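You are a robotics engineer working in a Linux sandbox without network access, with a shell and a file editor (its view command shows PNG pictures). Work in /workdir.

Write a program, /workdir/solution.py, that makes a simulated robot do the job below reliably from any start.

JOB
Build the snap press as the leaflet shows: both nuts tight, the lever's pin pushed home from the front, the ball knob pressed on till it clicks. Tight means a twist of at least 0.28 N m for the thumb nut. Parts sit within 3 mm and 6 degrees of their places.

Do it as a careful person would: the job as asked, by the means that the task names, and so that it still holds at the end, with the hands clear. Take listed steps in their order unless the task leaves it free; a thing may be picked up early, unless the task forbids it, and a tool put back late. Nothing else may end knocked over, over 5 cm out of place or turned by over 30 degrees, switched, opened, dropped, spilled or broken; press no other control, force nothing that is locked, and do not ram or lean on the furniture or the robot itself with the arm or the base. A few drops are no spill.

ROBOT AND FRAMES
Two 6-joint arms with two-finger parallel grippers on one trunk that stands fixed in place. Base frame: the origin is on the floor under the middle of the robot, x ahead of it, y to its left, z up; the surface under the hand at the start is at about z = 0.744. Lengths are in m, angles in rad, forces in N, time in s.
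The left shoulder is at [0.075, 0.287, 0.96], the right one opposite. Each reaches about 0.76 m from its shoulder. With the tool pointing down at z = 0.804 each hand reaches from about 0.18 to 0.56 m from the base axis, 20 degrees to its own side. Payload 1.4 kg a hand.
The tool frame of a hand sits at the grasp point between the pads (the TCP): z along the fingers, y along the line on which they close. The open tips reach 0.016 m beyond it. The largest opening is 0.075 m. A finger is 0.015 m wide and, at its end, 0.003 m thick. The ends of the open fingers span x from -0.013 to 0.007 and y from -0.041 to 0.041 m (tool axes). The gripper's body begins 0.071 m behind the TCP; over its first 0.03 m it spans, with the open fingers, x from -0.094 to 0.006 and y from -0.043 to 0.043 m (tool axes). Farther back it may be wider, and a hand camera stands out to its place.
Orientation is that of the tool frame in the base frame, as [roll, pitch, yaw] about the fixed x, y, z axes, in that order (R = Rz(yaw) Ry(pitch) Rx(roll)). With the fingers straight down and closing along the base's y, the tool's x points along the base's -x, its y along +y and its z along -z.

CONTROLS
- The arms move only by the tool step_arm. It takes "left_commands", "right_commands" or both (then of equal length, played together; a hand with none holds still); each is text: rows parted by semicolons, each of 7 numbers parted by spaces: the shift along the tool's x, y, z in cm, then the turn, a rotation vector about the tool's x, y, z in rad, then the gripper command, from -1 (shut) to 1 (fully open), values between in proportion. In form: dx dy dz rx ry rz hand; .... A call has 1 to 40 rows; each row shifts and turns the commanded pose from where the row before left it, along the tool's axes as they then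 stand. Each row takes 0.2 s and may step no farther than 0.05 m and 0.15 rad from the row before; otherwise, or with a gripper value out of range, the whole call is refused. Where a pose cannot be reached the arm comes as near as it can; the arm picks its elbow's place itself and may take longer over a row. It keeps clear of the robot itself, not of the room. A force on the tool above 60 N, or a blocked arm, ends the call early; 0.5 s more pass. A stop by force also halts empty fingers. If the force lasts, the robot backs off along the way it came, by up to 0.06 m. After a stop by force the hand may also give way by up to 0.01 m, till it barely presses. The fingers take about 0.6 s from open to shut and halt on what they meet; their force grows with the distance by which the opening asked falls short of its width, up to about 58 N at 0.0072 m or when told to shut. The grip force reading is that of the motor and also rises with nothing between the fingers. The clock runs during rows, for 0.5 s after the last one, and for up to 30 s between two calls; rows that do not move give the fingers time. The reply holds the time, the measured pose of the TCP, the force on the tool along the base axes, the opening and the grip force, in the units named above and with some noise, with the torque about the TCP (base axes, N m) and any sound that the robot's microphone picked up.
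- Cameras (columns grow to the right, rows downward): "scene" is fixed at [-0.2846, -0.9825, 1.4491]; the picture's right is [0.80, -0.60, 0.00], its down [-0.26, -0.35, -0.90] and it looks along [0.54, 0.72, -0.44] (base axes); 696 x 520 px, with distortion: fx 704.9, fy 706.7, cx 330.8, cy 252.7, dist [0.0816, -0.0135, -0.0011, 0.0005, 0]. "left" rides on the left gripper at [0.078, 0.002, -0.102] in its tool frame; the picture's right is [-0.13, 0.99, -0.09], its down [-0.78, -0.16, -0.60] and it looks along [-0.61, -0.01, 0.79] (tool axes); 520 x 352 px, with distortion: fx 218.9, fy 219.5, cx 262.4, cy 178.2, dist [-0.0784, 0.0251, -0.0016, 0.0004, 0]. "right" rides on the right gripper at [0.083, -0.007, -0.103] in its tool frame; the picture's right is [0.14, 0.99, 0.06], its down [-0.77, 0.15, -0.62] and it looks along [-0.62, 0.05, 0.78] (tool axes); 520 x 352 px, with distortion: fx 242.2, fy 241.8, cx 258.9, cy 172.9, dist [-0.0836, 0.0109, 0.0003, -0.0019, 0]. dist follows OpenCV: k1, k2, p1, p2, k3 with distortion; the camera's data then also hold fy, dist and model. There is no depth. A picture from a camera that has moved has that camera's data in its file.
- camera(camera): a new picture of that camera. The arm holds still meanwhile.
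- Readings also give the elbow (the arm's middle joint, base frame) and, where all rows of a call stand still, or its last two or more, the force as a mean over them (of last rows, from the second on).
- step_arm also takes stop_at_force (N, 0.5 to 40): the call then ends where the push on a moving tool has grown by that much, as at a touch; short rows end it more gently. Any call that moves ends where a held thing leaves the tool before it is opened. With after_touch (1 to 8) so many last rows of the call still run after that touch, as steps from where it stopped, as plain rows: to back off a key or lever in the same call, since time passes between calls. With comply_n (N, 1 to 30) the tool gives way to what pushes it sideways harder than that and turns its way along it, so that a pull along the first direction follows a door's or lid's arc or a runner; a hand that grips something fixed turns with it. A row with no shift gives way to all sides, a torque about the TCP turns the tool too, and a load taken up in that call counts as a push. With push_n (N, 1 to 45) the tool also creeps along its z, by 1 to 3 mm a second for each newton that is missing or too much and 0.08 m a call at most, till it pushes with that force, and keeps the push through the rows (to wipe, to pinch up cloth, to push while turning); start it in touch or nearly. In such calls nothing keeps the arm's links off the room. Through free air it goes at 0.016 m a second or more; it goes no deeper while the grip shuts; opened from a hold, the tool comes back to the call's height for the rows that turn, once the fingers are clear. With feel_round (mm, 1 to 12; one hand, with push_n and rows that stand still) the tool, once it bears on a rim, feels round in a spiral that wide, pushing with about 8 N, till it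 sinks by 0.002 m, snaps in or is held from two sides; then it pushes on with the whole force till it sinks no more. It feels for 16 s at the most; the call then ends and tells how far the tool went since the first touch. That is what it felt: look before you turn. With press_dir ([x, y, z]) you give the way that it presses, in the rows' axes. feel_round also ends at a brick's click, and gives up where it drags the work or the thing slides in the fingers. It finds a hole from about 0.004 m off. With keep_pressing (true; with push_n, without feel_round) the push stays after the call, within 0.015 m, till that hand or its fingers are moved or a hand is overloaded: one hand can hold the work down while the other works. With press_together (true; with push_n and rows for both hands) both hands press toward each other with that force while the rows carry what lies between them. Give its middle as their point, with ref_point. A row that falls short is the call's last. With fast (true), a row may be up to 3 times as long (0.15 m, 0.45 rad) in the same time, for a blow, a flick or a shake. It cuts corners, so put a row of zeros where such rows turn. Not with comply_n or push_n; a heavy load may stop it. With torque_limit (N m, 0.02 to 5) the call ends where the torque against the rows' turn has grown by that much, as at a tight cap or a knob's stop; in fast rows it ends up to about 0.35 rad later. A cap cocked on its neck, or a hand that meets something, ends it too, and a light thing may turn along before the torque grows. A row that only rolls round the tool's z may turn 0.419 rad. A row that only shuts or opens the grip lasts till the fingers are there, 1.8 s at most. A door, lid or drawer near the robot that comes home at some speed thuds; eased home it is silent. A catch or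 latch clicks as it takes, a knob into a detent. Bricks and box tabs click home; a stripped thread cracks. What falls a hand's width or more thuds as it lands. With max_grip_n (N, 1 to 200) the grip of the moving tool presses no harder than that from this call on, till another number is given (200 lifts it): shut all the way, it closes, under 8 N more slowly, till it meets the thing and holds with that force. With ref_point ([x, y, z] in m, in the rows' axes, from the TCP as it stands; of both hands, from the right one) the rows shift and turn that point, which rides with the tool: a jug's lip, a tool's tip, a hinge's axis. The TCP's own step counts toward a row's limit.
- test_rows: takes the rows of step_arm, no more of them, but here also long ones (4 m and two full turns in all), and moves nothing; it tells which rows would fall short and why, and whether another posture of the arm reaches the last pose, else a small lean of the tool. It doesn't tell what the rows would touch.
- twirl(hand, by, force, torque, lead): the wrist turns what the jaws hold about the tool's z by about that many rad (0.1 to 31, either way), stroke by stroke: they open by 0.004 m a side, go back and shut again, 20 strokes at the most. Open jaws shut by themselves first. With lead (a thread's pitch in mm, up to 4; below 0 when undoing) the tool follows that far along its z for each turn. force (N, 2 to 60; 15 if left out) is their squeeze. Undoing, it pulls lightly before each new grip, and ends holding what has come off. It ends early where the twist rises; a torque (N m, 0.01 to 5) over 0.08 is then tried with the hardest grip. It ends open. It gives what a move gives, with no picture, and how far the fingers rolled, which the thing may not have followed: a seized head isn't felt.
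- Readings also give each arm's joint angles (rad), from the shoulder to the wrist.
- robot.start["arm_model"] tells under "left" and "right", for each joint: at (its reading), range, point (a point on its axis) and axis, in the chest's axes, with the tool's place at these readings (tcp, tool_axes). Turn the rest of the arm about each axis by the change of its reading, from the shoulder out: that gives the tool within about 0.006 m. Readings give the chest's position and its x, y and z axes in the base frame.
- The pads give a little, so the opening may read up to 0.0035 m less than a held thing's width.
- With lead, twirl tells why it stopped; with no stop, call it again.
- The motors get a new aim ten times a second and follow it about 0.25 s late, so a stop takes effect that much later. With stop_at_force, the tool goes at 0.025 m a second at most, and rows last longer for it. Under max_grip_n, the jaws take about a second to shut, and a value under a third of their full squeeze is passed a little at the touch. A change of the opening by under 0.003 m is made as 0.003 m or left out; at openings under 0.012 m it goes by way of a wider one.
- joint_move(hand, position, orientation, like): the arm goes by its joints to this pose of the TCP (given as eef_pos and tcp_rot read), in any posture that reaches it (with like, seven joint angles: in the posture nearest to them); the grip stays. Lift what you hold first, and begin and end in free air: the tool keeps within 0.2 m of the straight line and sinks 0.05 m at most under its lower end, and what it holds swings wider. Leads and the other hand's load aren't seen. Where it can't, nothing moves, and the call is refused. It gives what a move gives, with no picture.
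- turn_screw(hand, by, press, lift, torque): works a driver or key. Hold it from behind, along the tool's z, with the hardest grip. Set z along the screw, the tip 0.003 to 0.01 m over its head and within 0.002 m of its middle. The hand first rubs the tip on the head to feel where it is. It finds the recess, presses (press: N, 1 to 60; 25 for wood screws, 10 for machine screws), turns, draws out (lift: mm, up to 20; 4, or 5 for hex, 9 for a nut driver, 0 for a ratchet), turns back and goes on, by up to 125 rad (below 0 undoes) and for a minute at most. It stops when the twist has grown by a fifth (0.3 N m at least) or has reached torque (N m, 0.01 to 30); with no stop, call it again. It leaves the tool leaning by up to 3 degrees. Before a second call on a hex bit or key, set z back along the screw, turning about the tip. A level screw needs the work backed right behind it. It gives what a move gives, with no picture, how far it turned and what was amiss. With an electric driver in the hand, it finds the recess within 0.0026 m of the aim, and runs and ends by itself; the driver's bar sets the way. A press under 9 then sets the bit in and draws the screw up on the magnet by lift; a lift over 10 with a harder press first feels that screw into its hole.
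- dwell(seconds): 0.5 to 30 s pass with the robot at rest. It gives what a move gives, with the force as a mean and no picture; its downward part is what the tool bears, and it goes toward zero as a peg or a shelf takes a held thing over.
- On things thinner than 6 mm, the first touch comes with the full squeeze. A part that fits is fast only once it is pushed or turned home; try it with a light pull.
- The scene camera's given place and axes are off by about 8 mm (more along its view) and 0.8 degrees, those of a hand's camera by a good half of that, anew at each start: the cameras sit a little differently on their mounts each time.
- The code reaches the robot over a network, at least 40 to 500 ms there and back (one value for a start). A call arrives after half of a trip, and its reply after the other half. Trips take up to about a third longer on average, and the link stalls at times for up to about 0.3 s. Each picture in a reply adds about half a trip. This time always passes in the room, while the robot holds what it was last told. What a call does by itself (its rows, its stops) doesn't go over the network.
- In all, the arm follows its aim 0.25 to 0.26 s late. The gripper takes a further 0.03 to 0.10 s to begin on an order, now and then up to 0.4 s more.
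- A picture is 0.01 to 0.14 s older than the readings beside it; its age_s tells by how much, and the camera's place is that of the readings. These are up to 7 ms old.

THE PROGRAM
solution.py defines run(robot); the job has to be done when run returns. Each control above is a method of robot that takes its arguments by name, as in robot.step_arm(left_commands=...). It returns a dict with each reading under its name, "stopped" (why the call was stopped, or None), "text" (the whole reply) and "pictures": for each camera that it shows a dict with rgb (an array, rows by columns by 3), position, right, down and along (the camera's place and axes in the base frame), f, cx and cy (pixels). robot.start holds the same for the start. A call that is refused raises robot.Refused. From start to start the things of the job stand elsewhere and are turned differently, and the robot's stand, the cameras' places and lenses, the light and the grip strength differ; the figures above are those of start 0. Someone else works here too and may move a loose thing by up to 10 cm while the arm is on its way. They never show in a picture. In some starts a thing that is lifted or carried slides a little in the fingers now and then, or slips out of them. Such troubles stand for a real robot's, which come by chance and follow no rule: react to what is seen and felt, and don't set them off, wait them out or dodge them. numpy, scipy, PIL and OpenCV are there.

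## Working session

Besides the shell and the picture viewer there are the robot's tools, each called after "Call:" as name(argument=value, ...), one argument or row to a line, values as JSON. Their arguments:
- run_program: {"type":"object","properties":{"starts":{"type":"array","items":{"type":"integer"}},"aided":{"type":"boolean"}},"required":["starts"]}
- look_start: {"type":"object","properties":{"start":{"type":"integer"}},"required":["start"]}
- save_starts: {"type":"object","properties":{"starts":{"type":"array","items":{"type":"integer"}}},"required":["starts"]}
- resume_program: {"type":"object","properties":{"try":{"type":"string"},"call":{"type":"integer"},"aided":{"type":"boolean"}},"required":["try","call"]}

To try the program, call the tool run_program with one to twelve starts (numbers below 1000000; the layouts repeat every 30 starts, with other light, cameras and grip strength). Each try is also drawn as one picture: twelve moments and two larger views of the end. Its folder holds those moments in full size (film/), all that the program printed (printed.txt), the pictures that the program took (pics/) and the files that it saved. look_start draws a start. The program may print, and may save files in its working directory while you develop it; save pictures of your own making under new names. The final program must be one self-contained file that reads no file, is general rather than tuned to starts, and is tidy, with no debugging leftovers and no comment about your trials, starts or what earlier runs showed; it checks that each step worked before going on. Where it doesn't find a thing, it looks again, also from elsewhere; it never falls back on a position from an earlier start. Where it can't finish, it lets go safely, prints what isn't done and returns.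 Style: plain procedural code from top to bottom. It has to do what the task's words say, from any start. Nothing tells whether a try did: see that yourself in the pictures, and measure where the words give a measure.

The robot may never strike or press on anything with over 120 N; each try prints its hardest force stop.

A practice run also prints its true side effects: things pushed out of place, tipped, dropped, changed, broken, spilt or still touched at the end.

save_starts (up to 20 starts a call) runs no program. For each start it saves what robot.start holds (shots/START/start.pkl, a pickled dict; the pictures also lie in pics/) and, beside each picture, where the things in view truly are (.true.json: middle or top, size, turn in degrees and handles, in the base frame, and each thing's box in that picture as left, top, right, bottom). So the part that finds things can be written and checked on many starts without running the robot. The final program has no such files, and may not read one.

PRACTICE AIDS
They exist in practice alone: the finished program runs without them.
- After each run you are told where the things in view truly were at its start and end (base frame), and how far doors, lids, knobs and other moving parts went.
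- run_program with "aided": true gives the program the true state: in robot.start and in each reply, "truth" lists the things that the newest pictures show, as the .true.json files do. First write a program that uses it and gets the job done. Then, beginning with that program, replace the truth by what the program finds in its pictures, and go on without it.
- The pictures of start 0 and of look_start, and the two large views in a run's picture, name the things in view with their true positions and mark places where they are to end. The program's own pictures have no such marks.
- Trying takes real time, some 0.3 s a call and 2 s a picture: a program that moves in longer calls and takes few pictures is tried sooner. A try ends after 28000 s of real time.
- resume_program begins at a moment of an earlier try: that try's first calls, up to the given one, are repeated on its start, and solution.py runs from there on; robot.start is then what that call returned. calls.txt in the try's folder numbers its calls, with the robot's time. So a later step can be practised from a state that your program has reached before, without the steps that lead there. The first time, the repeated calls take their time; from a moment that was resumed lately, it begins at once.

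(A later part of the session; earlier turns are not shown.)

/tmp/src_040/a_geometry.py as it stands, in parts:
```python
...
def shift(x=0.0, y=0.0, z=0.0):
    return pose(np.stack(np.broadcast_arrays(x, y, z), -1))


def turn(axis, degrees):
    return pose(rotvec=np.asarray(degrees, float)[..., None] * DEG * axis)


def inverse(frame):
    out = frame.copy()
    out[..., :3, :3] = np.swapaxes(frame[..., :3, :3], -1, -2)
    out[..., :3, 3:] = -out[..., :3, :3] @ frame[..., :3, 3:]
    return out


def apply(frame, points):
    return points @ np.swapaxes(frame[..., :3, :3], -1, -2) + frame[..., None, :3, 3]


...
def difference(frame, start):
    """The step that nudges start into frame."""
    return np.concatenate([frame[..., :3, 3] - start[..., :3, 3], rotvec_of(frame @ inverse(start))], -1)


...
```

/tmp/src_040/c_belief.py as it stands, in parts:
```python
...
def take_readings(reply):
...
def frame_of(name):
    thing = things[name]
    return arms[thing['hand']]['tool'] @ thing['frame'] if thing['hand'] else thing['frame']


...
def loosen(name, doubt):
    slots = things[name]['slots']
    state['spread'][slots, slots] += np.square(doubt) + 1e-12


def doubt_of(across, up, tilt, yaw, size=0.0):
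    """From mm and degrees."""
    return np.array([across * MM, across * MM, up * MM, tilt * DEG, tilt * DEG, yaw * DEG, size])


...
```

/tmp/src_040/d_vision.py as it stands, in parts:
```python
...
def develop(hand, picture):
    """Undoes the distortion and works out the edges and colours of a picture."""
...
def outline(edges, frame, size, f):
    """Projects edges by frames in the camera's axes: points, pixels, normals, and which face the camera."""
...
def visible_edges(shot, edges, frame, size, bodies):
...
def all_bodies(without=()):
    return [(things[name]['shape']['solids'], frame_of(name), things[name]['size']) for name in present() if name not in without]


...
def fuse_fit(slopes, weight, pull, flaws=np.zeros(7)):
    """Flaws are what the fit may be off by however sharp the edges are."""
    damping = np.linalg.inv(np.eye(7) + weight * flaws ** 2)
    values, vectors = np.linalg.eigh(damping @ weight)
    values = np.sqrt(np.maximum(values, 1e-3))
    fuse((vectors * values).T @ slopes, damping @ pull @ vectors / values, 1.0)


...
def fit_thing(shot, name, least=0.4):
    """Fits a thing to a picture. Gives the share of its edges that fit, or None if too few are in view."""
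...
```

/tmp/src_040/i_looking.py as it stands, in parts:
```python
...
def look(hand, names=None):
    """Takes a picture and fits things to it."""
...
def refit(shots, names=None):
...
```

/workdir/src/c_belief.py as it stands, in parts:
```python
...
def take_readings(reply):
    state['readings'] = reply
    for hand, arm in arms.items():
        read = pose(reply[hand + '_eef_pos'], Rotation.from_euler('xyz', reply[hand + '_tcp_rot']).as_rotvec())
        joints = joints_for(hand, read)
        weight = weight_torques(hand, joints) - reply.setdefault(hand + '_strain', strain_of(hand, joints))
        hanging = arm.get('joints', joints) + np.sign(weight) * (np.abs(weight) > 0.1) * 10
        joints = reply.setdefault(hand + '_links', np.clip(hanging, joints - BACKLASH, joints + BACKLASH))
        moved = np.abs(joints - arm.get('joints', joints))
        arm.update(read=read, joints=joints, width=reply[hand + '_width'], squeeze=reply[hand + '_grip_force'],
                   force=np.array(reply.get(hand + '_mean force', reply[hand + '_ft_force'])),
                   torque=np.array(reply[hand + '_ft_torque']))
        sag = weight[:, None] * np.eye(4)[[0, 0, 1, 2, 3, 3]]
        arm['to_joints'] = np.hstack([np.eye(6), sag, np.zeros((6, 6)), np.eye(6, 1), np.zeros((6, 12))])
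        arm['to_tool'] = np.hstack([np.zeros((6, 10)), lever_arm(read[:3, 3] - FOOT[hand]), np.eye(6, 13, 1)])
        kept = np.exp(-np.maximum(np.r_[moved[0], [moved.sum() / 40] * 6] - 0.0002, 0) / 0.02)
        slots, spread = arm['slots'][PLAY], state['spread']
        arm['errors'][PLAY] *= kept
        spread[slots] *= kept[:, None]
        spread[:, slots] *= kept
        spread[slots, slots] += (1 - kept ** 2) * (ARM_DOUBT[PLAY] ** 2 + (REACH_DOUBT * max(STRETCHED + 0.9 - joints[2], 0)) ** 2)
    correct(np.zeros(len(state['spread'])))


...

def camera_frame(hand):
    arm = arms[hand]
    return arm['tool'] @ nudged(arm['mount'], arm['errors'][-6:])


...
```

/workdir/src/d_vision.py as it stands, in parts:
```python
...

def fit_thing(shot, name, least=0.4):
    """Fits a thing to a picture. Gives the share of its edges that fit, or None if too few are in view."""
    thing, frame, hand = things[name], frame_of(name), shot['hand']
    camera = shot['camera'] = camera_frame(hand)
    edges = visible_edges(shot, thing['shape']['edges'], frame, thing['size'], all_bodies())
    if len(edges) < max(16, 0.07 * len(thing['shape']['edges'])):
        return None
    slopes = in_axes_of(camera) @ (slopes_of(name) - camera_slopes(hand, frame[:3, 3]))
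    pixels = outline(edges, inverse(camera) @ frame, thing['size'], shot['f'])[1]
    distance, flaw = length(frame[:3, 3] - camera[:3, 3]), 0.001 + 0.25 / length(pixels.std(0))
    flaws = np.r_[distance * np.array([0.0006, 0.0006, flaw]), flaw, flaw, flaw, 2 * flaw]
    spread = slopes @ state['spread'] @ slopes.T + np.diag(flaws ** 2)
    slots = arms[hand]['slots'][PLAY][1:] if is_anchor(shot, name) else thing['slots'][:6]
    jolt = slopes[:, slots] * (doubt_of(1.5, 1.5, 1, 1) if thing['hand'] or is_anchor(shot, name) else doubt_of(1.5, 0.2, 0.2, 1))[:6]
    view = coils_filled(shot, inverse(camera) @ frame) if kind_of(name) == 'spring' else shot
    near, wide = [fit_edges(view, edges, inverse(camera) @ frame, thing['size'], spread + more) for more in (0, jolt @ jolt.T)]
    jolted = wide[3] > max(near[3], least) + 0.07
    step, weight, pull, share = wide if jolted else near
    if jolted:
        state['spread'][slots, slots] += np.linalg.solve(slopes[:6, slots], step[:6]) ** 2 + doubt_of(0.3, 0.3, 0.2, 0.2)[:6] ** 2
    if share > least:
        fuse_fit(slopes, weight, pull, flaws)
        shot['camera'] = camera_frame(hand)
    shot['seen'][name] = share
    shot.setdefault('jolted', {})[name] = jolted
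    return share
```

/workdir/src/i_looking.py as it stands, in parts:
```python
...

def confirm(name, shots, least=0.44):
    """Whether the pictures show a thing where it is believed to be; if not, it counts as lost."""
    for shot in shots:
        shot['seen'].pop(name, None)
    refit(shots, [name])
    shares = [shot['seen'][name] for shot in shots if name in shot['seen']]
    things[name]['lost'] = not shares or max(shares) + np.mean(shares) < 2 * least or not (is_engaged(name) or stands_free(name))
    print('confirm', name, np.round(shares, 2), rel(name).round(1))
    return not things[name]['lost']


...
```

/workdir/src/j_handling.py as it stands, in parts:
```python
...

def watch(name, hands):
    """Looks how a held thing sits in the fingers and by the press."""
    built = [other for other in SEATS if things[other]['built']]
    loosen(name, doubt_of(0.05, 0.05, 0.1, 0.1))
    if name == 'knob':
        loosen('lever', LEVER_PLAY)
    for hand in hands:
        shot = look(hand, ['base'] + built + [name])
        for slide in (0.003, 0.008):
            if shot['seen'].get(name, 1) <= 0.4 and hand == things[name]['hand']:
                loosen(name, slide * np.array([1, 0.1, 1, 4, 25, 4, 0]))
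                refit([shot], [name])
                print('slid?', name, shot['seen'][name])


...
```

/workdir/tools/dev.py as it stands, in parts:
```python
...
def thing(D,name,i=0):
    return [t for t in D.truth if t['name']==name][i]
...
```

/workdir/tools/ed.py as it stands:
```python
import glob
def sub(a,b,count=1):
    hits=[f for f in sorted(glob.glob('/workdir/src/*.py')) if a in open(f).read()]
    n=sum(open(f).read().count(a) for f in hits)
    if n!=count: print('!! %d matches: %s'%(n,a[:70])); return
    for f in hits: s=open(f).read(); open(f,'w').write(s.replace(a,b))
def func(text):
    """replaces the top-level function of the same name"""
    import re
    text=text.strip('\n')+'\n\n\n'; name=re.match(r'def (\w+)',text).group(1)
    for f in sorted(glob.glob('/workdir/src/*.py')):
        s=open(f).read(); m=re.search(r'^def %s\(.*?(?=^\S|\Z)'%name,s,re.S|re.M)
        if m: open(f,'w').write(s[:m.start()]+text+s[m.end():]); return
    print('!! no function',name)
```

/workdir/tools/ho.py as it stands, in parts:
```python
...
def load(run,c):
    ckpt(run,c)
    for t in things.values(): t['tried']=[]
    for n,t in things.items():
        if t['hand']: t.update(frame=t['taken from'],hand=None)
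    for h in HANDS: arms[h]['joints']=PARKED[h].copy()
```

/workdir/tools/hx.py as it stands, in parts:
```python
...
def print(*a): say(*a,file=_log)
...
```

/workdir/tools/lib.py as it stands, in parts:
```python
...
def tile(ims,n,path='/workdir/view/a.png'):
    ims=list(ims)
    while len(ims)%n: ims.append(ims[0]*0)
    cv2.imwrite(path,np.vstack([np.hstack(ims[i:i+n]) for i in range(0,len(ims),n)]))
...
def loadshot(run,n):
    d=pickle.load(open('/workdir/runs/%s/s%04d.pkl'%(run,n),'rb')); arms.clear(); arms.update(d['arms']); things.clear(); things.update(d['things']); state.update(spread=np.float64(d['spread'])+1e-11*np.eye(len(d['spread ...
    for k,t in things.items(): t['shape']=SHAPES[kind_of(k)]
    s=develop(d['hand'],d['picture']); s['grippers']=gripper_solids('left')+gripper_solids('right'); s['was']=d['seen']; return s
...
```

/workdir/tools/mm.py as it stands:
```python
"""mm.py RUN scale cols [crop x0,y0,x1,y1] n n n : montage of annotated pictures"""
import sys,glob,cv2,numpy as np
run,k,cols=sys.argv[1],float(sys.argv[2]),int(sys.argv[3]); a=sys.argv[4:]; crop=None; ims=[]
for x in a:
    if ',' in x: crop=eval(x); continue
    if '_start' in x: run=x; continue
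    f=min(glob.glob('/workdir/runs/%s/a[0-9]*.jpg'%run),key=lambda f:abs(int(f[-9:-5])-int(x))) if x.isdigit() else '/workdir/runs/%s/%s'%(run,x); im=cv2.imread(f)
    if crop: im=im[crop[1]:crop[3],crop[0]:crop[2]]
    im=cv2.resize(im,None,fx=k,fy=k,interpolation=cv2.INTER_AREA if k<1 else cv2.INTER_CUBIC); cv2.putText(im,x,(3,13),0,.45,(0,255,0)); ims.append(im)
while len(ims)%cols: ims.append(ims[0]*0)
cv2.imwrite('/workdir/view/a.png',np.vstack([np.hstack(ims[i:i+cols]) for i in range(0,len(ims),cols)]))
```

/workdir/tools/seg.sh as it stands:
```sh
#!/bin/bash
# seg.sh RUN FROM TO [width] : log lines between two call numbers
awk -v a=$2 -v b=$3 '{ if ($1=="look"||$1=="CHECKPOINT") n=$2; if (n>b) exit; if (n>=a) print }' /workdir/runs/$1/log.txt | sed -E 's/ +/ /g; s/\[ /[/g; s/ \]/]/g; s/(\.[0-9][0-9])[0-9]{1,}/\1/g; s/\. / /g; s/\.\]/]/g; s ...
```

```bash
cd /workdir/tools; python - <<'E'
from ed import *
sub("""        arm['errors'][PLAY] *= kept
""","""        arm['errors'] = np.r_[arm['errors'][:PLAY.start], arm['errors'][PLAY] * kept, arm['errors'][PLAY.stop:]]
""")
sub('''def camera_frame(hand):''','''def snapshot():
    """All that is believed now, to come back to after trying a guess."""
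    return [dict(entry) for entry in (*arms.values(), *things.values())], state['spread'].copy()


def recall(saved):
    for entry, kept in zip((*arms.values(), *things.values()), saved[0]):
        entry.update(kept)
    state['spread'] = saved[1].copy()


def camera_frame(hand):''')
E
cat >> lib.py <<'E'
def after(run,n0,ns):
    """belief as after shot n0; then develops the shots ns as if taken now"""
    loadshot(run,n0); out=[]
    for n in ns:
        d=pickle.load(open('/workdir/runs/%s/s%04d.pkl'%(run,n),'rb')); take_readings(d['readings']); out.append(develop(d['hand'],d['picture']))
    return out
E
cd ..; for r in 040_start37 040_start50 040_start53 040_start40 038_start35 038_start40 038_start53 038_start55 038_start36 037_start31; do echo $r; grep -B1 'slid?' runs/$r/log.txt | grep look | awk '{printf "%s%s:%s ", $2,$3,$NF}' | cut -c1-260; echo; done
```

```text
040_start37
540r:nu27 555r:nu17 571r:nu22 578r:nu23 585r:nu20 594r:nu30 599r:nu27 605r:nu21 616r:nu26 627r:nu15 646r:nu16 665r:nu19 677r:nu3 

040_start50
303r:ra39 308r:ra37 315r:ra40 548r:nu39 702r:pi36 

040_start53
387r:he21 416r:he39 579r:nu35 585r:nu35 633r:nu33 644r:nu31 790r:nu39 1130r:pi38 

040_start40
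580l:fe39 

038_start35

038_start40
789r:nu13 1444l:kn12 

038_start53

038_start55

038_start36
38l:he37 40l:he36 329l:he40 338l:he34 

037_start31
```

```bash
cd /workdir; python tools/mm.py 040_start37 0.9 4 380,130,780,530 531 540 541 555 040_start53 571 579 580 585 040_start50 299 303 304 548; tools/seg.sh 040_start53 565 590 110 | head -40
```

```text
 look 566 r pe65 ra71 nu41 pi65
grip nut 2 right w 27.1 25.5 s 0.97 [-1.4 0.1 -1.1]
 look 571 r nu52
carry nut 2 0.1
 look 574 r ba51 he41 di58 fe67 sp68 gu60 nu44
 look 575 l ba55 he73 di75 lo67! fe78 sp60 gu63 ra56 nu81 nu52
 [0 0 18.7] None [0.7 0.6 18.3] [-0.3 0.2 0.1] [1.2 0.6 0.2]
 [0.7 0.6 18.7] [0 0 0] [1.7 -0.7 18.2] [4.1 2.4 -0.1] [-0.6 -0.1 -0.3]
 [1.5 -2.6 16.7] None [3.1 -2.4 17] [4.4 2.4 -0.2] [0.7 0.7 0]
 look 579 r ba54 he43 di68 lo23 fe70 sp75 gu60 nu35
slid? nut 2 0.39
slid? nut 2 0.39
 look 580 l ba59 he72 di71 lo70 fe79 sp58 gu65 ra62! nu81 nu50
 [1.5 -2.6 14.7] None [2.4 -3.2 13.1] [4 2.4 -0.4] [1.7 0.2 -0.7]
 [1.5 -2.6 9.7] [0 0 -2.5] [-0.7 -5 4.5] [3.8 2.8 -0.1] [0.6 0.9 0.4]
 [-0.7 -5 18.7] [0 0 0] [1.3 -3.1 20.4] [-3.5 -2.8 0.2] [0.5 0.5 -0.4]
 [-1.5 2.6 16.7] None [-1 4.1 20.6] [-3.6 -2.7 0.2] [-1.1 0 -0.4]
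 look 585 r ba50 he39 di57 fe69 sp59 gu58 nu35
slid? nut 2 0.45
 look 586 l ba61 he74 lo60 fe79 sp58 gu65 ra63 nu81 nu55!
 [-1.5 2.6 14.7] None [-0.6 3.7 16.4] [-3.8 -2.8 0] [-1.8 -1.5 -0.4]
 [-1.5 2.6 14.7] None [0.6 4.8 16.2] [-3.8 -2.8 -0.1] [-1.9 -1.4 -0.8]
 [-1.5 2.6 14.7] None [-1.3 3.5 15] [-4.1 -2.5 -0] [3.7 0.4 -0.1]
 [-1.5 2.6 14.7] None [-2.7 2.4 13.4] [-4.3 -2.2 -0] [1.5 0.6 0]
 [-1.5 2.6 14.7] None [0.7 4.2 16.5] [-3.9 -2.9 -0] [1.1 -0.2 -0.8]
 [-1.5 2.6 14.7] None [-3.2 1.6 11.8] [-4.5 -2.1 -0] [0 -1.2 -0.5]
 [-1.5 2.6 9.7] [0 0 -2.5] [-4.5 0.6 6.5] [-4.8 -1.8 -0] [0.9 -0.3 -0.1]
 [0 0 8.7] [0 0 -2.5] [0.3 -2.6 1.8] [-1 0.2 0.2] [-1.9 -1.1 -1.9]
 [0 0 8.7] [0 0 -2.5] [-2.7 -4.7 -1.9] [-1.4 1 -15.1] [3.6 1.1 0.2]
 [0 0 8.7] [0 0 -2.5] [-5.3 -5.1 -1.8] [-1.8 1 -29.7] [1 0.4 0]
 [-5.3 -5.1 2.2] [0 0 2] [-3.2 -2.2 8.5] [0.8 -0.7 -30] [2 0.1 1]
 [-3.2 -2.2 18.7] [0 0 0] [-1.2 0 20.7] [-4.5 -0.6 -0.4] [-1.8 -0.9 -1.1]
 [0 3 16.7] None [2.1 5.3 18.2] [-4.6 -0.6 0.1] [2.5 1.1 0.2]
```

View /workdir/view/a.png

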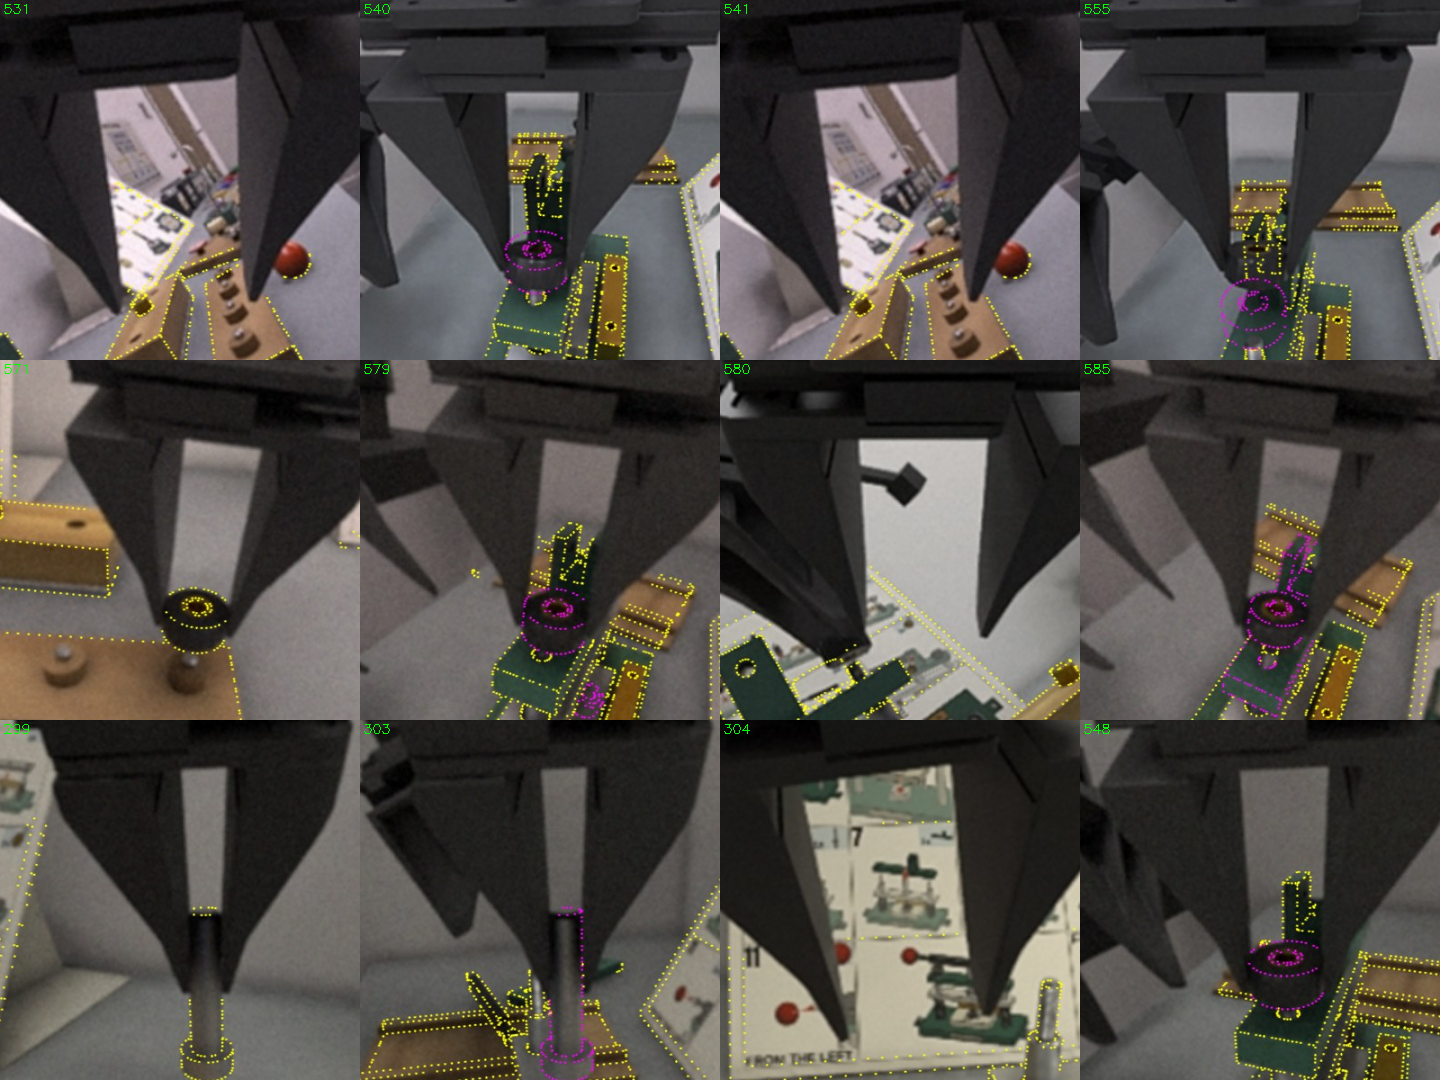

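```bash
cd /workdir/tools; python - <<'E'
from ed import *
sub("def fit_thing(shot, name, least=0.4):","def fit_thing(shot, name):")
sub("jolted = wide[3] > max(near[3], least) + 0.07","jolted = wide[3] > max(near[3], 0.4) + 0.07")
sub("    if share > least:\n        fuse_fit(slopes, weight, pull, flaws)","    if share > (0.3 if thing['hand'] == hand else 0.4):\n        fuse_fit(slopes, weight, pull, flaws)")
sub('''def confirm(name, shots, least=0.44):
    """Whether the pictures show a thing where it is believed to be; if not, it counts as lost."""
    for shot in shots:
        shot['seen'].pop(name, None)
    refit(shots, [name])
    shares = [shot['seen'][name] for shot in shots if name in shot['seen']]
''','''def shares_of(name, shots):
    """Fits a thing anew to the pictures that have it in view; gives the share of its edges that fit in each."""
    for shot in shots:
        shot['seen'].pop(name, None)
    refit(shots, [name])
    return [shot['seen'][name] for shot in shots if name in shot['seen']]


def confirm(name, shots, least=0.44):
    """Whether the pictures show a thing where it is believed to be; if not, it counts as lost."""
    shares = shares_of(name, shots)
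''')
func('''
def watch(name, hands):
    """Looks how a held thing sits in the fingers and by the press."""
    shots = [look(hand, [other for other in things if things[other]['built']]) for hand in hands]
    loosen(name, doubt_of(0.05, 0.05, 0.1, 0.1))
    follow_slide(name, sorted(shots, key=lambda shot: shot['hand'] != things[name]['hand']))
''')
sub('''def watch(name, hands):
    """Looks how a held thing sits in the fingers and by the press."""
''','''def follow_slide(name, shots):
    """Fits a held thing, its own camera's picture first; where that fits badly, tries whether it has slid or turned in the fingers."""
    before, shares = snapshot(), shares_of(name, shots)
    if shots[0]['seen'].get(name, 1) <= 0.4:
        guesses = [(max(np.mean(shares) + 0.1, 0.46), snapshot())]
        for angle in (0, 12, -12, 24, -24, 36, -36):
            recall(before)
            things[name]['frame'] = shift(z=PAD) @ turn(EY, angle) @ shift(z=-PAD) @ things[name]['frame']
            loosen(name, np.array([3, 0.3, 3, 12, 100, 12, 0]) * MM)
            guesses.append((sum(shares_of(name, shots)) / len(shares) - abs(angle) / 1000, snapshot()))
        print('slid?', name, np.round(shares, 2), np.round([guess[0] for guess in guesses], 2))
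        recall(max(guesses, key=lambda guess: guess[0])[1])


def watch(name, hands):
    """Looks how a held thing sits in the fingers and by the press."""
    if name == 'knob':
        loosen('lever', LEVER_PLAY)
''')
E
cat > /tmp/a.py <<'E'
from lib import *
import lib
for run,n0,ns,name in [('040_start37',531,(540,541),'nut 2'),('040_start53',575,(579,580),'nut 2'),('040_start53',575,(585,586),'nut 2'),('040_start50',299,(303,304),'ram'),('040_start50',544,(548,549),'nut 2'),('040_start53',383,(387,),'head'),('038_start36',34,(38,),'head'),('040_start50',698,(702,),'pin')]:
    fs=sorted(int(f[-8:-4]) for f in glob.glob('/workdir/runs/%s/s[01]*.pkl'%run)); n0=max(f for f in fs if f<=n0 and f<ns[0])
    loadshot(run,ns[0]); held=dict(things[name])
    S=after(run,n0,ns)
    if not things[name]['hand']: print('not held',run); continue
    refit(S,[o for o in things if things[o]['built']]); f0=things[name]['frame']; t=time.time()
    follow_slide(name,S); d=difference(things[name]['frame'],f0); print(run,ns,(d[:3]*1000).round(1),(d[3:]/DEG).round(1),round(time.time()-t,1))
    # simulate a true slide
    for ang,dx,dz in((20,0,0),(0,3,-3),(-8,-2,4)):
        S=after(run,n0,ns); refit(S,[o for o in things if things[o]['built']])
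        things[name]['frame']=shift(dx*MM,0,PAD+dz*MM)@turn(EY,ang)@shift(z=-PAD)@f0
        lib.print=lambda *a:None; follow_slide(name,S); del lib.print
        d=difference(things[name]['frame'],f0); print('     sim',ang,(d[:3]*1000).round(1),(d[3:]/DEG).round(0))
E
python - < /tmp/a.py
```

```text
slid? nut 2 [0.26 0.34] [0.46 0.47 0.38 0.43 0.42 0.27 0.35 0.23]
040_start37 (540, 541) [ 0.8 -0.   0. ] [-0.3 13.9  0.2] 0.4
     sim 20 [ 3.2  0.  -1.9] [-0. 20.  0.]
     sim 0 [ 2.6 -0.  -0.9] [-0. 17. -0.]
     sim -8 [ 2.5  0.1 -0.4] [-0. 17.  0.]
slid? nut 2 [0.4  0.53] [0.56 0.47 0.41 0.45 0.36 0.43 0.32 0.22]
040_start53 (579, 580) [ 0.1 -0.1  0.2] [ 0.1  0.2 -0. ] 0.3
     sim 20 [ 3.2 -0.  -1.4] [-0. 20.  0.]
     sim 0 [ 2.6 -0.  -2.3] [ 0.  1. -0.]
     sim -8 [ 0.1 -0.2  1.1] [ 0.  2. -0.]
040_start53 (585, 586) [ 0.2 -0.1  0.1] [ 0.   0.4 -0. ] 0.0
     sim 20 [ 0.7 -0.2  0.1] [ 0.  2. -0.]
     sim 0 [ 2.7 -1.8 -1.3] [ 0.  2. -0.]
     sim -8 [ 0.9 -0.1  0. ] [-0.  3. -0.]
not held 040_start50
slid? nut 2 [0.39 0.76] [0.67 0.55 0.58 0.57 0.23 0.52 0.23 0.51]
040_start50 (548, 549) [ 0. -0.  0.] [ 0.1  0.1 -0.1] 0.3
     sim 20 [ 0.3 -0.1 -0.1] [ 0.  0. -0.]
     sim 0 [ 2.2  0.  -1.8] [ 0.  0. -0.]
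     sim -8 [-1.9 -0.   2.7] [ 0. -7. -0.]
not held 040_start53
not held 038_start36
not held 040_start50
```

```bash
cd /workdir/tools; cat >> lib.py <<'E'
def closeup(s,name,half=32,k=5,marks=True,gain=1.0):
    s['camera']=camera_frame(s['hand']); t=things[name]
    c=apply(inverse(s['camera'])@frame_of(name),t['shape']['middle'][None]*MM)[0]; c=(c[:2]/c[2]*s['f']+CANVAS/2)
    c=s.setdefault('focus',np.clip(c.round().astype(int),half,CANVAS-half))
    im=cv2.resize(np.uint8(np.clip(255*(np.maximum(s['rgb'][c[1]-half:c[1]+half,c[0]-half:c[0]+half,::-1],0)/255*gain)**.7,0,255)),None,fx=k,fy=k,interpolation=cv2.INTER_CUBIC)
    e=visible_edges(s,t['shape']['edges'],frame_of(name),t['size'],all_bodies())
    if marks and len(e):
        for a in outline(e,inverse(s['camera'])@frame_of(name),t['size'],s['f'])[1]: cv2.circle(im,tuple(np.round(((a-c+half+.5)*k-.5)*8).astype(int).tolist()),7,(0,255,255),-1,cv2.LINE_AA,3)
    return np.ascontiguousarray(im[::-1,::-1])
E
python - <<'E'
from lib import *
name='nut 2'; ims=[]
S=after('040_start37',526,(530,531)); refit(S); ims+=[closeup(s,name,marks=m,k=4) for s in S for m in(0,1)]
S=after('040_start37',531,(540,541)); refit(S,[o for o in things if things[o]['built']])
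ims+=[closeup(s,name,marks=m,k=4) for s in S for m in(0,1)]
follow_slide(name,S); ims+=[closeup(s,name,marks=m,k=4) for s in S for m in(0,1)]
tile(ims,4)
E
```

```text
slid? nut 2 [0.26 0.31] [0.46 0.63 0.37 0.36 0.42 0.25 0.36 0.27]
```

View /workdir/view/a.png

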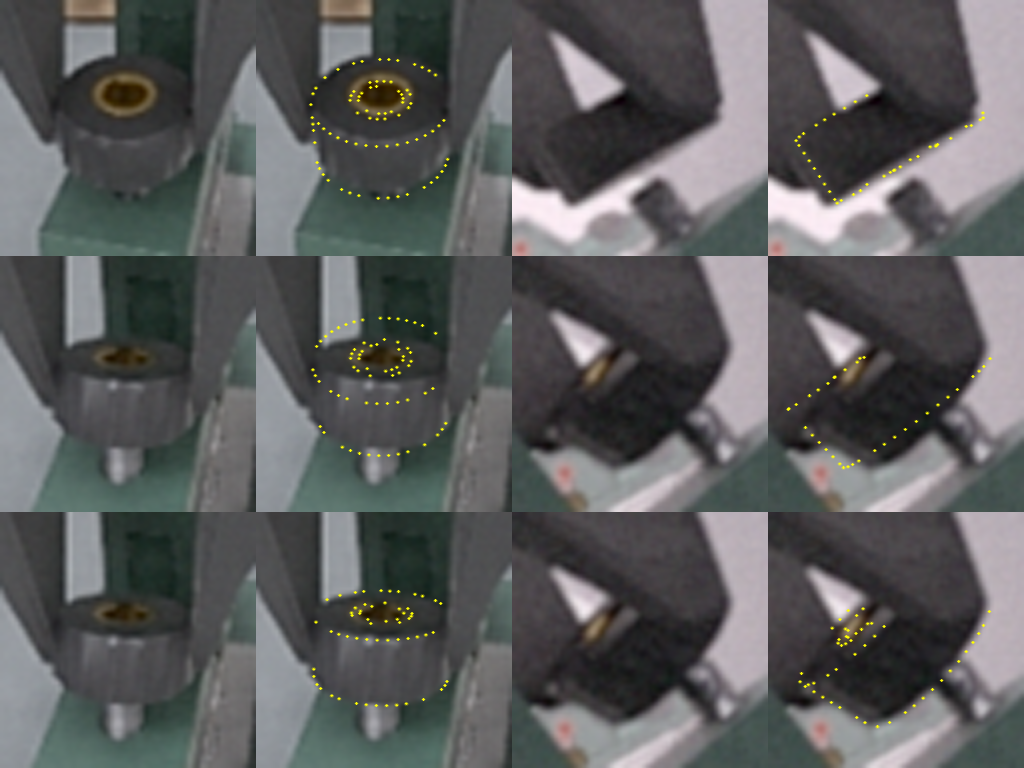

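```bash
cd /workdir; grep -h '\[867\]' runs/040_start40/log.txt; grep -h '\[667\]' runs/040_start44/log.txt; grep -h '\[870\]\|\[996\]' runs/040_start46/log.txt; grep -E '^ *667' runs/040_start44/calls.txt | cut -c1-200; tools/seg.sh 040_start44 660 690 100 | grep -v '^ \[' | head -30; tools/seg.sh 040_start46 700 790 100 | grep -v 'look' | head -70
```

```text
   [867]  right hand out of reach, approached as far as the arm can: row 8 (row 8: joint 4 at its end (1 is at the shoulder); short by 0.008 m and 0.052 rad)
   [667]  left hand out of reach, approached as far as the arm can: row 16 (row 16: joint 4 at its end (1 is at the shoulder); short by 0.008 m and 0.035 rad)
   [870]  right hand out of reach, approached as far as the arm can: row 23 (row 23: joint 4 at its end (1 is at the shoulder); short by 0.008 m and 0.035 rad)
   [996] stopped in row 2 (right hand): the arm was blocked; the commanded pose is now the measured one stopped in row 2 (right hand): the arm was blocked; the commanded pose is now the measured one
667 1143.0 s step_arm
 look 666 l he58
confirm nut 2 [0.49] [0 -0.1 1.2 0.1 0 0]
DONE nut 2 [0 -0.1 1.2 0.1 0 0]
CHECKPOINT 666 10 pin t=1139
pick pin right 1.2 skew 0
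Trying again: the left arm was stopped
pick pin right 1.2 skew 0
 look 669 r ba78 he62 sp75 pe63 ra75! nu52 nu56 pi80 gu72 di71 fe69 kn78
 look 671 r ba79 he60 sp75 pe63 ra74 nu54 pi60 gu67 di71 kn79
 look 674 r ba78 sp74 pe55 ra71 nu55 pi62! gu75 kn79
grip pin right w 16.9 16.0 s 0.96 [0 -0.5 -0.9]
 look 678 r ba78 he57 di75 fe48 sp73 gu81 nu75 nu56 pi54
carry pin 0.6
pick lever left 0.3 skew 0
 look 681 l le59
 look 683 l le49
 look 686 l le22
Trying again: the lever is not where it was
 look 689 l 
confirm nut 2 [0.56] [0.1 0.1 1.6 -1.2 -0.7 0]
DONE nut 2 [0.1 0.1 1.6 -1.2 -0.7 0]
CHECKPOINT 700 10 pin t=1284
pick pin right 1.0 skew 0
grip pin right w 17.0 16.3 s 0.97 [-0.5 -0.3 -0.5]
carry pin 0.4
pick lever left 1.1 skew 0
grip lever left w 9.7 9.5 s 0.97 [-1.7 -0.5 -0.8]
carry lever 0.4
 [0 0 27.4] None [-2.8 1.1 26.6] [0.3 0.2 0.2] [-0.3 0 -0.7]
 [-2.8 1.1 27.4] [0 0 0] [-4.3 1 26.2] [0.4 5 0.1] [-1.4 0.2 -3.1]
 [-3 0 25.4] None [-1.6 -0.6 27.5] [-0.2 4.5 0] [0.6 0.9 -0.5]
 [-3 0 23.4] None [-5.4 0 22.1] [0 5.3 -0.1] [-0.9 0.3 -1.6]
 [-3 0 23.4] None [-4.5 0.2 22.4] [0.1 5.3 0] [-1.9 0.7 -2.1]
 [-3 0 18.4] [0 0 -2.5] [-4.3 -0.8 17.9] [-0.3 5.4 -0] [0.2 -0.4 2.2]
 [-2 0.4 18.4] [0.45 0 -2.5] [-3.9 -0.5 18.6] [-0.2 5.6 0] [-0.7 -1 -0.6]
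 [-1 0.6 18.4] [0.9 0 -2.5] [-0.9 3.7 9.7] [1.3 5.4 0.1] [-2.7 -0.1 -0.4]
entered lever 1
 [-0.9 1 0] [0 0 0] [-0.7 1.2 0.2] [-0.6 0.1 0.1] [1.3 0.1 -1.7]
 [0 0 0] [0 0 0] [-1 -0.9 0.4] [-0.6 0.4 0.3] [-1.1 -0.4 -2.1]
 place [-1.2 -0.5 1.4 -0.6 1.3 -0.5]
 [0 0.3 -0.5] [0 0 0] [-0.9 -0.9 1.5] [-0.9 0.2 -0.4] [1.6 -0.3 -0.7]
 place [-1 1.5 0.8 -1 0.3 -0.5]
 [0 -0.3 -0.9] [0 0 0] [-1.2 0.4 0.7] [-0.5 0.3 0.2] [0.4 1.6 -1.2]
 place [-1 -0.6 0.9 -0.6 0.3 0.2]
 [0 0 -1.2] [0 0 0] [-1.1 -0.8 0.4] [-0.6 0.4 0.2] [-0.4 1.7 -1.7]
 place [-1 -0.6 0.6 -0.5 0.4 0.1]
 [0 0.3 -1.5] [0 0 0] [-1.1 -0.7 0.6] [-0.6 0.4 0.1] [-2 1.2 -1.1]
 place [-1 -0.5 0.7 -0.6 0.4 0.1]
 [0 0.5 -1.7] [0 0 0] [-0.7 -0.6 0.6] [-0.6 0.1 0.1] [0.1 0.4 0.9]
 place [-0.7 -0.5 0.7 -0.6 0.1 0.1]
 [0 0.7 -2] [0 0 0] [-0.7 -0.7 0.7] [-0.6 0.1 0] [-0.4 1 -0.7]
 place [-0.7 -0.5 0.7 -0.6 0.2 0]
 [0 1 -2.3] [0 0 0] [-1.2 -1.2 0.9] [-0.8 0 -0.3] [-0.9 0.3 -0.7]
 place [-1.1 -1 0.9 -0.8 0 -0.3]
 [0 0 34.2] None [-2.1 -5.6 37.3] [0.5 0.5 -0.2] [-0.5 -1.3 -0.5]
 [-1 -1 34.2] [0 0 0] [-2.2 -4.8 37.1] [0.4 0.5 -0.6] [-0.2 -0.3 0.1]
 [-1 -1 34.2] [-0.29 0.27 -1.5] [2.2 -0.7 33] [-0.5 0.1 -2.4] [-1.1 -0.7 0.9]
 [2.2 -0.7 34.2] [0 0 0] [3.6 -2 36.3] [-2.2 4.4 -1] [-0.6 -1.6 -0.9]
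 [-2.6 -1.5 32.2] None [-1.4 -0.4 34.3] [-2.1 4.4 -0.8] [-0.3 -0.3 0.6]
 [-2.6 -1.5 30.2] None [-2.7 -4.3 31.4] [-2.5 4.4 -0.4] [-0.5 -0.3 -0.6]
 [-2.6 -1.5 30.2] None [-2.6 -3.9 31.1] [-2.5 4.3 -0.5] [-0.5 -0.9 -0.9]
 [-2.6 -1.5 30.2] None [-2.6 -3.9 31.1] [-2.5 4.3 -0.5] [0.6 -1.1 -0.2]
 [-2.6 -1.5 30.2] None [-3 -4.3 31] [-2.5 4.3 -0.3] [0.5 -0.9 0.1]
 [-2.6 -1.5 30.2] None [-3 -4.3 31] [-2.5 4.3 -0.3] [-0.9 -1.5 0.2]
 [-2.6 -1.5 30.2] None [-4.2 -4.4 31.2] [-2.5 4.7 0.2] [0.4 -0.3 -0.8]
 [-2.6 -1.5 25.2] [0 0 -2.5] [-1.9 -1.5 25.7] [-2.3 4 -0.2] [-2.6 -1.5 0.8]
 [-1.8 -0.9 25.2] [0.39 0.22 -2.5] [-1.6 -1.1 26] [-2.5 4.2 -0.2] [-3.2 -1.2 0]
 [-1 -0.3 25.2] [0.77 0.45 -2.5] [-1.3 -0.8 26.2] [-2.5 4.4 0.2] [-2 -1.7 -0.2]
 [-0.1 0.3 25.2] [1.16 0.67 -2.5] [-1.5 -0.5 26.1] [-2.2 4.6 0.5] [-4.6 -1 -0.1]
 [0.8 0.6 25.2] [1.55 0.9 -2.5] [-0.6 -0.4 25.9] [-2.5 4.4 0.1] [-3.6 0.2 -1.4]
 [1.6 1.1 25.2] [1.94 1.12 -2.5] [2.2 2.2 24.3] [-2.5 4 -0.4] [-2.7 -2 -0.5]
 [0 0 22.3] [-0.09 -0.09 -4] [2.2 4.3 26.2] [1.8 0.2 0.6] [-4.9 1.2 0.3]
 [0 0 24.2] [-0.15 -0.30 -7] [2.4 4.5 26.1] [0 0.1 -1.8] [-8.9 0.6 2.7]
 [0 0 24.1] [-0.23 -0.45 -10] [2.3 4.8 26.1] [0.8 -1.1 0.1] [-11.1 0.7 2.1]
 [0 0 24.1] [-0.3 -0.62 -13] [2.1 4.3 26.1] [1 0.4 -1.8] [-13.4 2.7 1.8]
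 [0 0 24.1] [-0.32 -0.68 -16] [2.1 5.3 26.2] [-0.4 -0.7 0.2] [-16.5 0.1 0.7]
 [0 0 24.2] [-0.4 -1.00 -19] [1.6 5.2 26.2] [1.2 -1.2 -1.8] [-20.5 4.3 2.8]
 [0 0 24.2] [-0.35 -1.14 -22] [1.7 5.3 25.7] [0.1 0.6 -0.2] [-22.7 2.1 2.3]
 [1.7 5.3 34.2] [0 0 0] [-2.4 2.7 34.4] [2.6 -3.8 -0.2] [0.8 1.2 0.1]
 [2.6 1.5 32.2] None [3.8 3.2 32.5] [2.8 -4.3 -0.7] [0.1 0.1 0.1]
```

```bash
cd /workdir; cat > tools/pins.py <<'E'
"""pins.py STEPNAME RUN... : compact drag tracks"""
import glob,re,sys,numpy as np
def nums(s): return np.array([float(x) for x in s.split()])
for d in sorted(sum((glob.glob('/workdir/runs/%s*'%a) for a in sys.argv[2:]),[])):
    on=False; out=[]
    for l in open(d+'/log.txt'):
        if l.startswith('CHECKPOINT'): on=sys.argv[1] in l and sys.argv[1]!='pin'
        if l.startswith('   place'): on=sys.argv[1]=='pin'; out=[o for o in out if o[0]=='\n' or 1]
        if not on: continue
        m=re.findall(r'\[(.*?)\]',l)
        if l.startswith('       [') and len(m)==5:
            r=[nums(x) for x in m]
            if r[1][2]==-2.5: out.append(('\n  ' if not r[1][:2].any() else '')+'%.1f,%.1f,%.1f'%tuple(r[2]))
            elif r[1][2]<-3.9: out.append('P%.0f'%r[2][2])
        if l.startswith('entered'): out.append('OK'); on=False
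    print(d[14:],' '.join(out)[:1800])
E
python tools/pins.py pin 040_start46 040_start44 040_start45 040_start39 040_start35; python tools/mm.py 040_start46 0.5 3 770 771 998 999 1000 1001
```

```text
040_start35 
  -2.9,-3.3,26.3 -2.7,-3.1,26.7 -2.7,-3.0,26.6 -0.5,-0.4,25.2 -0.4,-0.7,25.1 -0.4,-0.8,25.2 -0.3,-1.0,25.1 -0.6,-1.3,24.8 -0.6,-1.5,24.9 P22 P20 OK
040_start39 
  -1.8,1.3,26.7 -1.0,1.5,26.9 -0.4,1.1,26.9 1.8,0.3,24.3 1.6,0.2,24.2 1.6,0.1,24.1 1.5,0.2,24.5 1.4,0.1,24.5 1.2,-0.1,24.4 P23 P21 OK
040_start44 
  -0.5,0.3,23.9 0.8,0.7,23.6 0.8,0.4,23.6 1.3,0.4,23.7 1.9,-0.6,24.2 2.1,-0.5,25.3 2.0,-0.2,24.9 2.4,-0.3,25.4 2.1,-0.8,25.4 P23 P22 P17 OK
040_start45 
  -1.6,-0.2,26.0 -0.9,0.1,26.7 -1.0,0.2,26.6 1.1,1.0,24.5 1.0,1.0,24.5 0.8,1.0,24.5 0.2,0.8,24.7 -0.0,0.7,24.9 0.1,0.9,24.8 P23 P24 P22 P20 OK
040_start46 
  -1.9,-1.5,25.7 -1.6,-1.1,26.0 -1.3,-0.8,26.2 -1.5,-0.5,26.1 -0.6,-0.4,25.9 2.2,2.2,24.3 P26 P26 P26 P26 P26 P26 P26 
  3.4,1.2,25.9 3.7,1.6,26.3 -1.8,-0.5,26.5 -2.0,-0.7,26.4 -7.0,-7.3,26.3 
  5.3,1.9,23.7 5.5,2.1,24.0 5.5,1.7,24.0 5.4,1.8,24.0 5.4,1.5,23.6 5.4,1.5,23.6 5.8,1.7,23.9 5.6,1.8,24.0 5.4,1.9,23.9 
  -1.3,1.6,25.7 -1.5,1.7,26.0 -1.1,1.2,26.4 3.1,2.7,25.2 P26 P26 P26 P25 P26 P26 P25 
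  -0.8,-1.4,25.7 -0.6,-1.3,26.1 -0.1,-1.0,26.5 1.8,0.6,26.0 5.9,1.8,24.3 
  5.3,1.6,24.1 5.6,1.7,24.1 5.8,0.4,23.2 6.0,1.5,24.3 5.8,1.4,24.3 5.8,1.5,24.2 5.8,1.4,24.2 6.0,1.4,23.9 5.8,1.6,24.1 OK 
  4.6,-3.0,26.1 1.9,-1.0,26.6 0.3,0.1,26.8 -3.8,0.6,26.6 P26 P26 P27 P26 P26 P26 P26 
  0.1,-0.3,25.7 0.2,-0.1,26.1 -0.1,-0.0,26.2 -0.2,-0.3,26.3 1.8,-0.4,25.7 6.0,-0.9,23.7 
  4.0,0.1,24.2 4.2,-0.7,24.0 4.4,-1.4,23.2 4.5,-1.9,23.0 4.3,0.5,24.8 3.9,0.7,24.6 4.2,0.1,24.3 4.1,0.1,24.3 4.2,-0.1,24.0 P24 P23 P23 P22 P22 P21 OK
```

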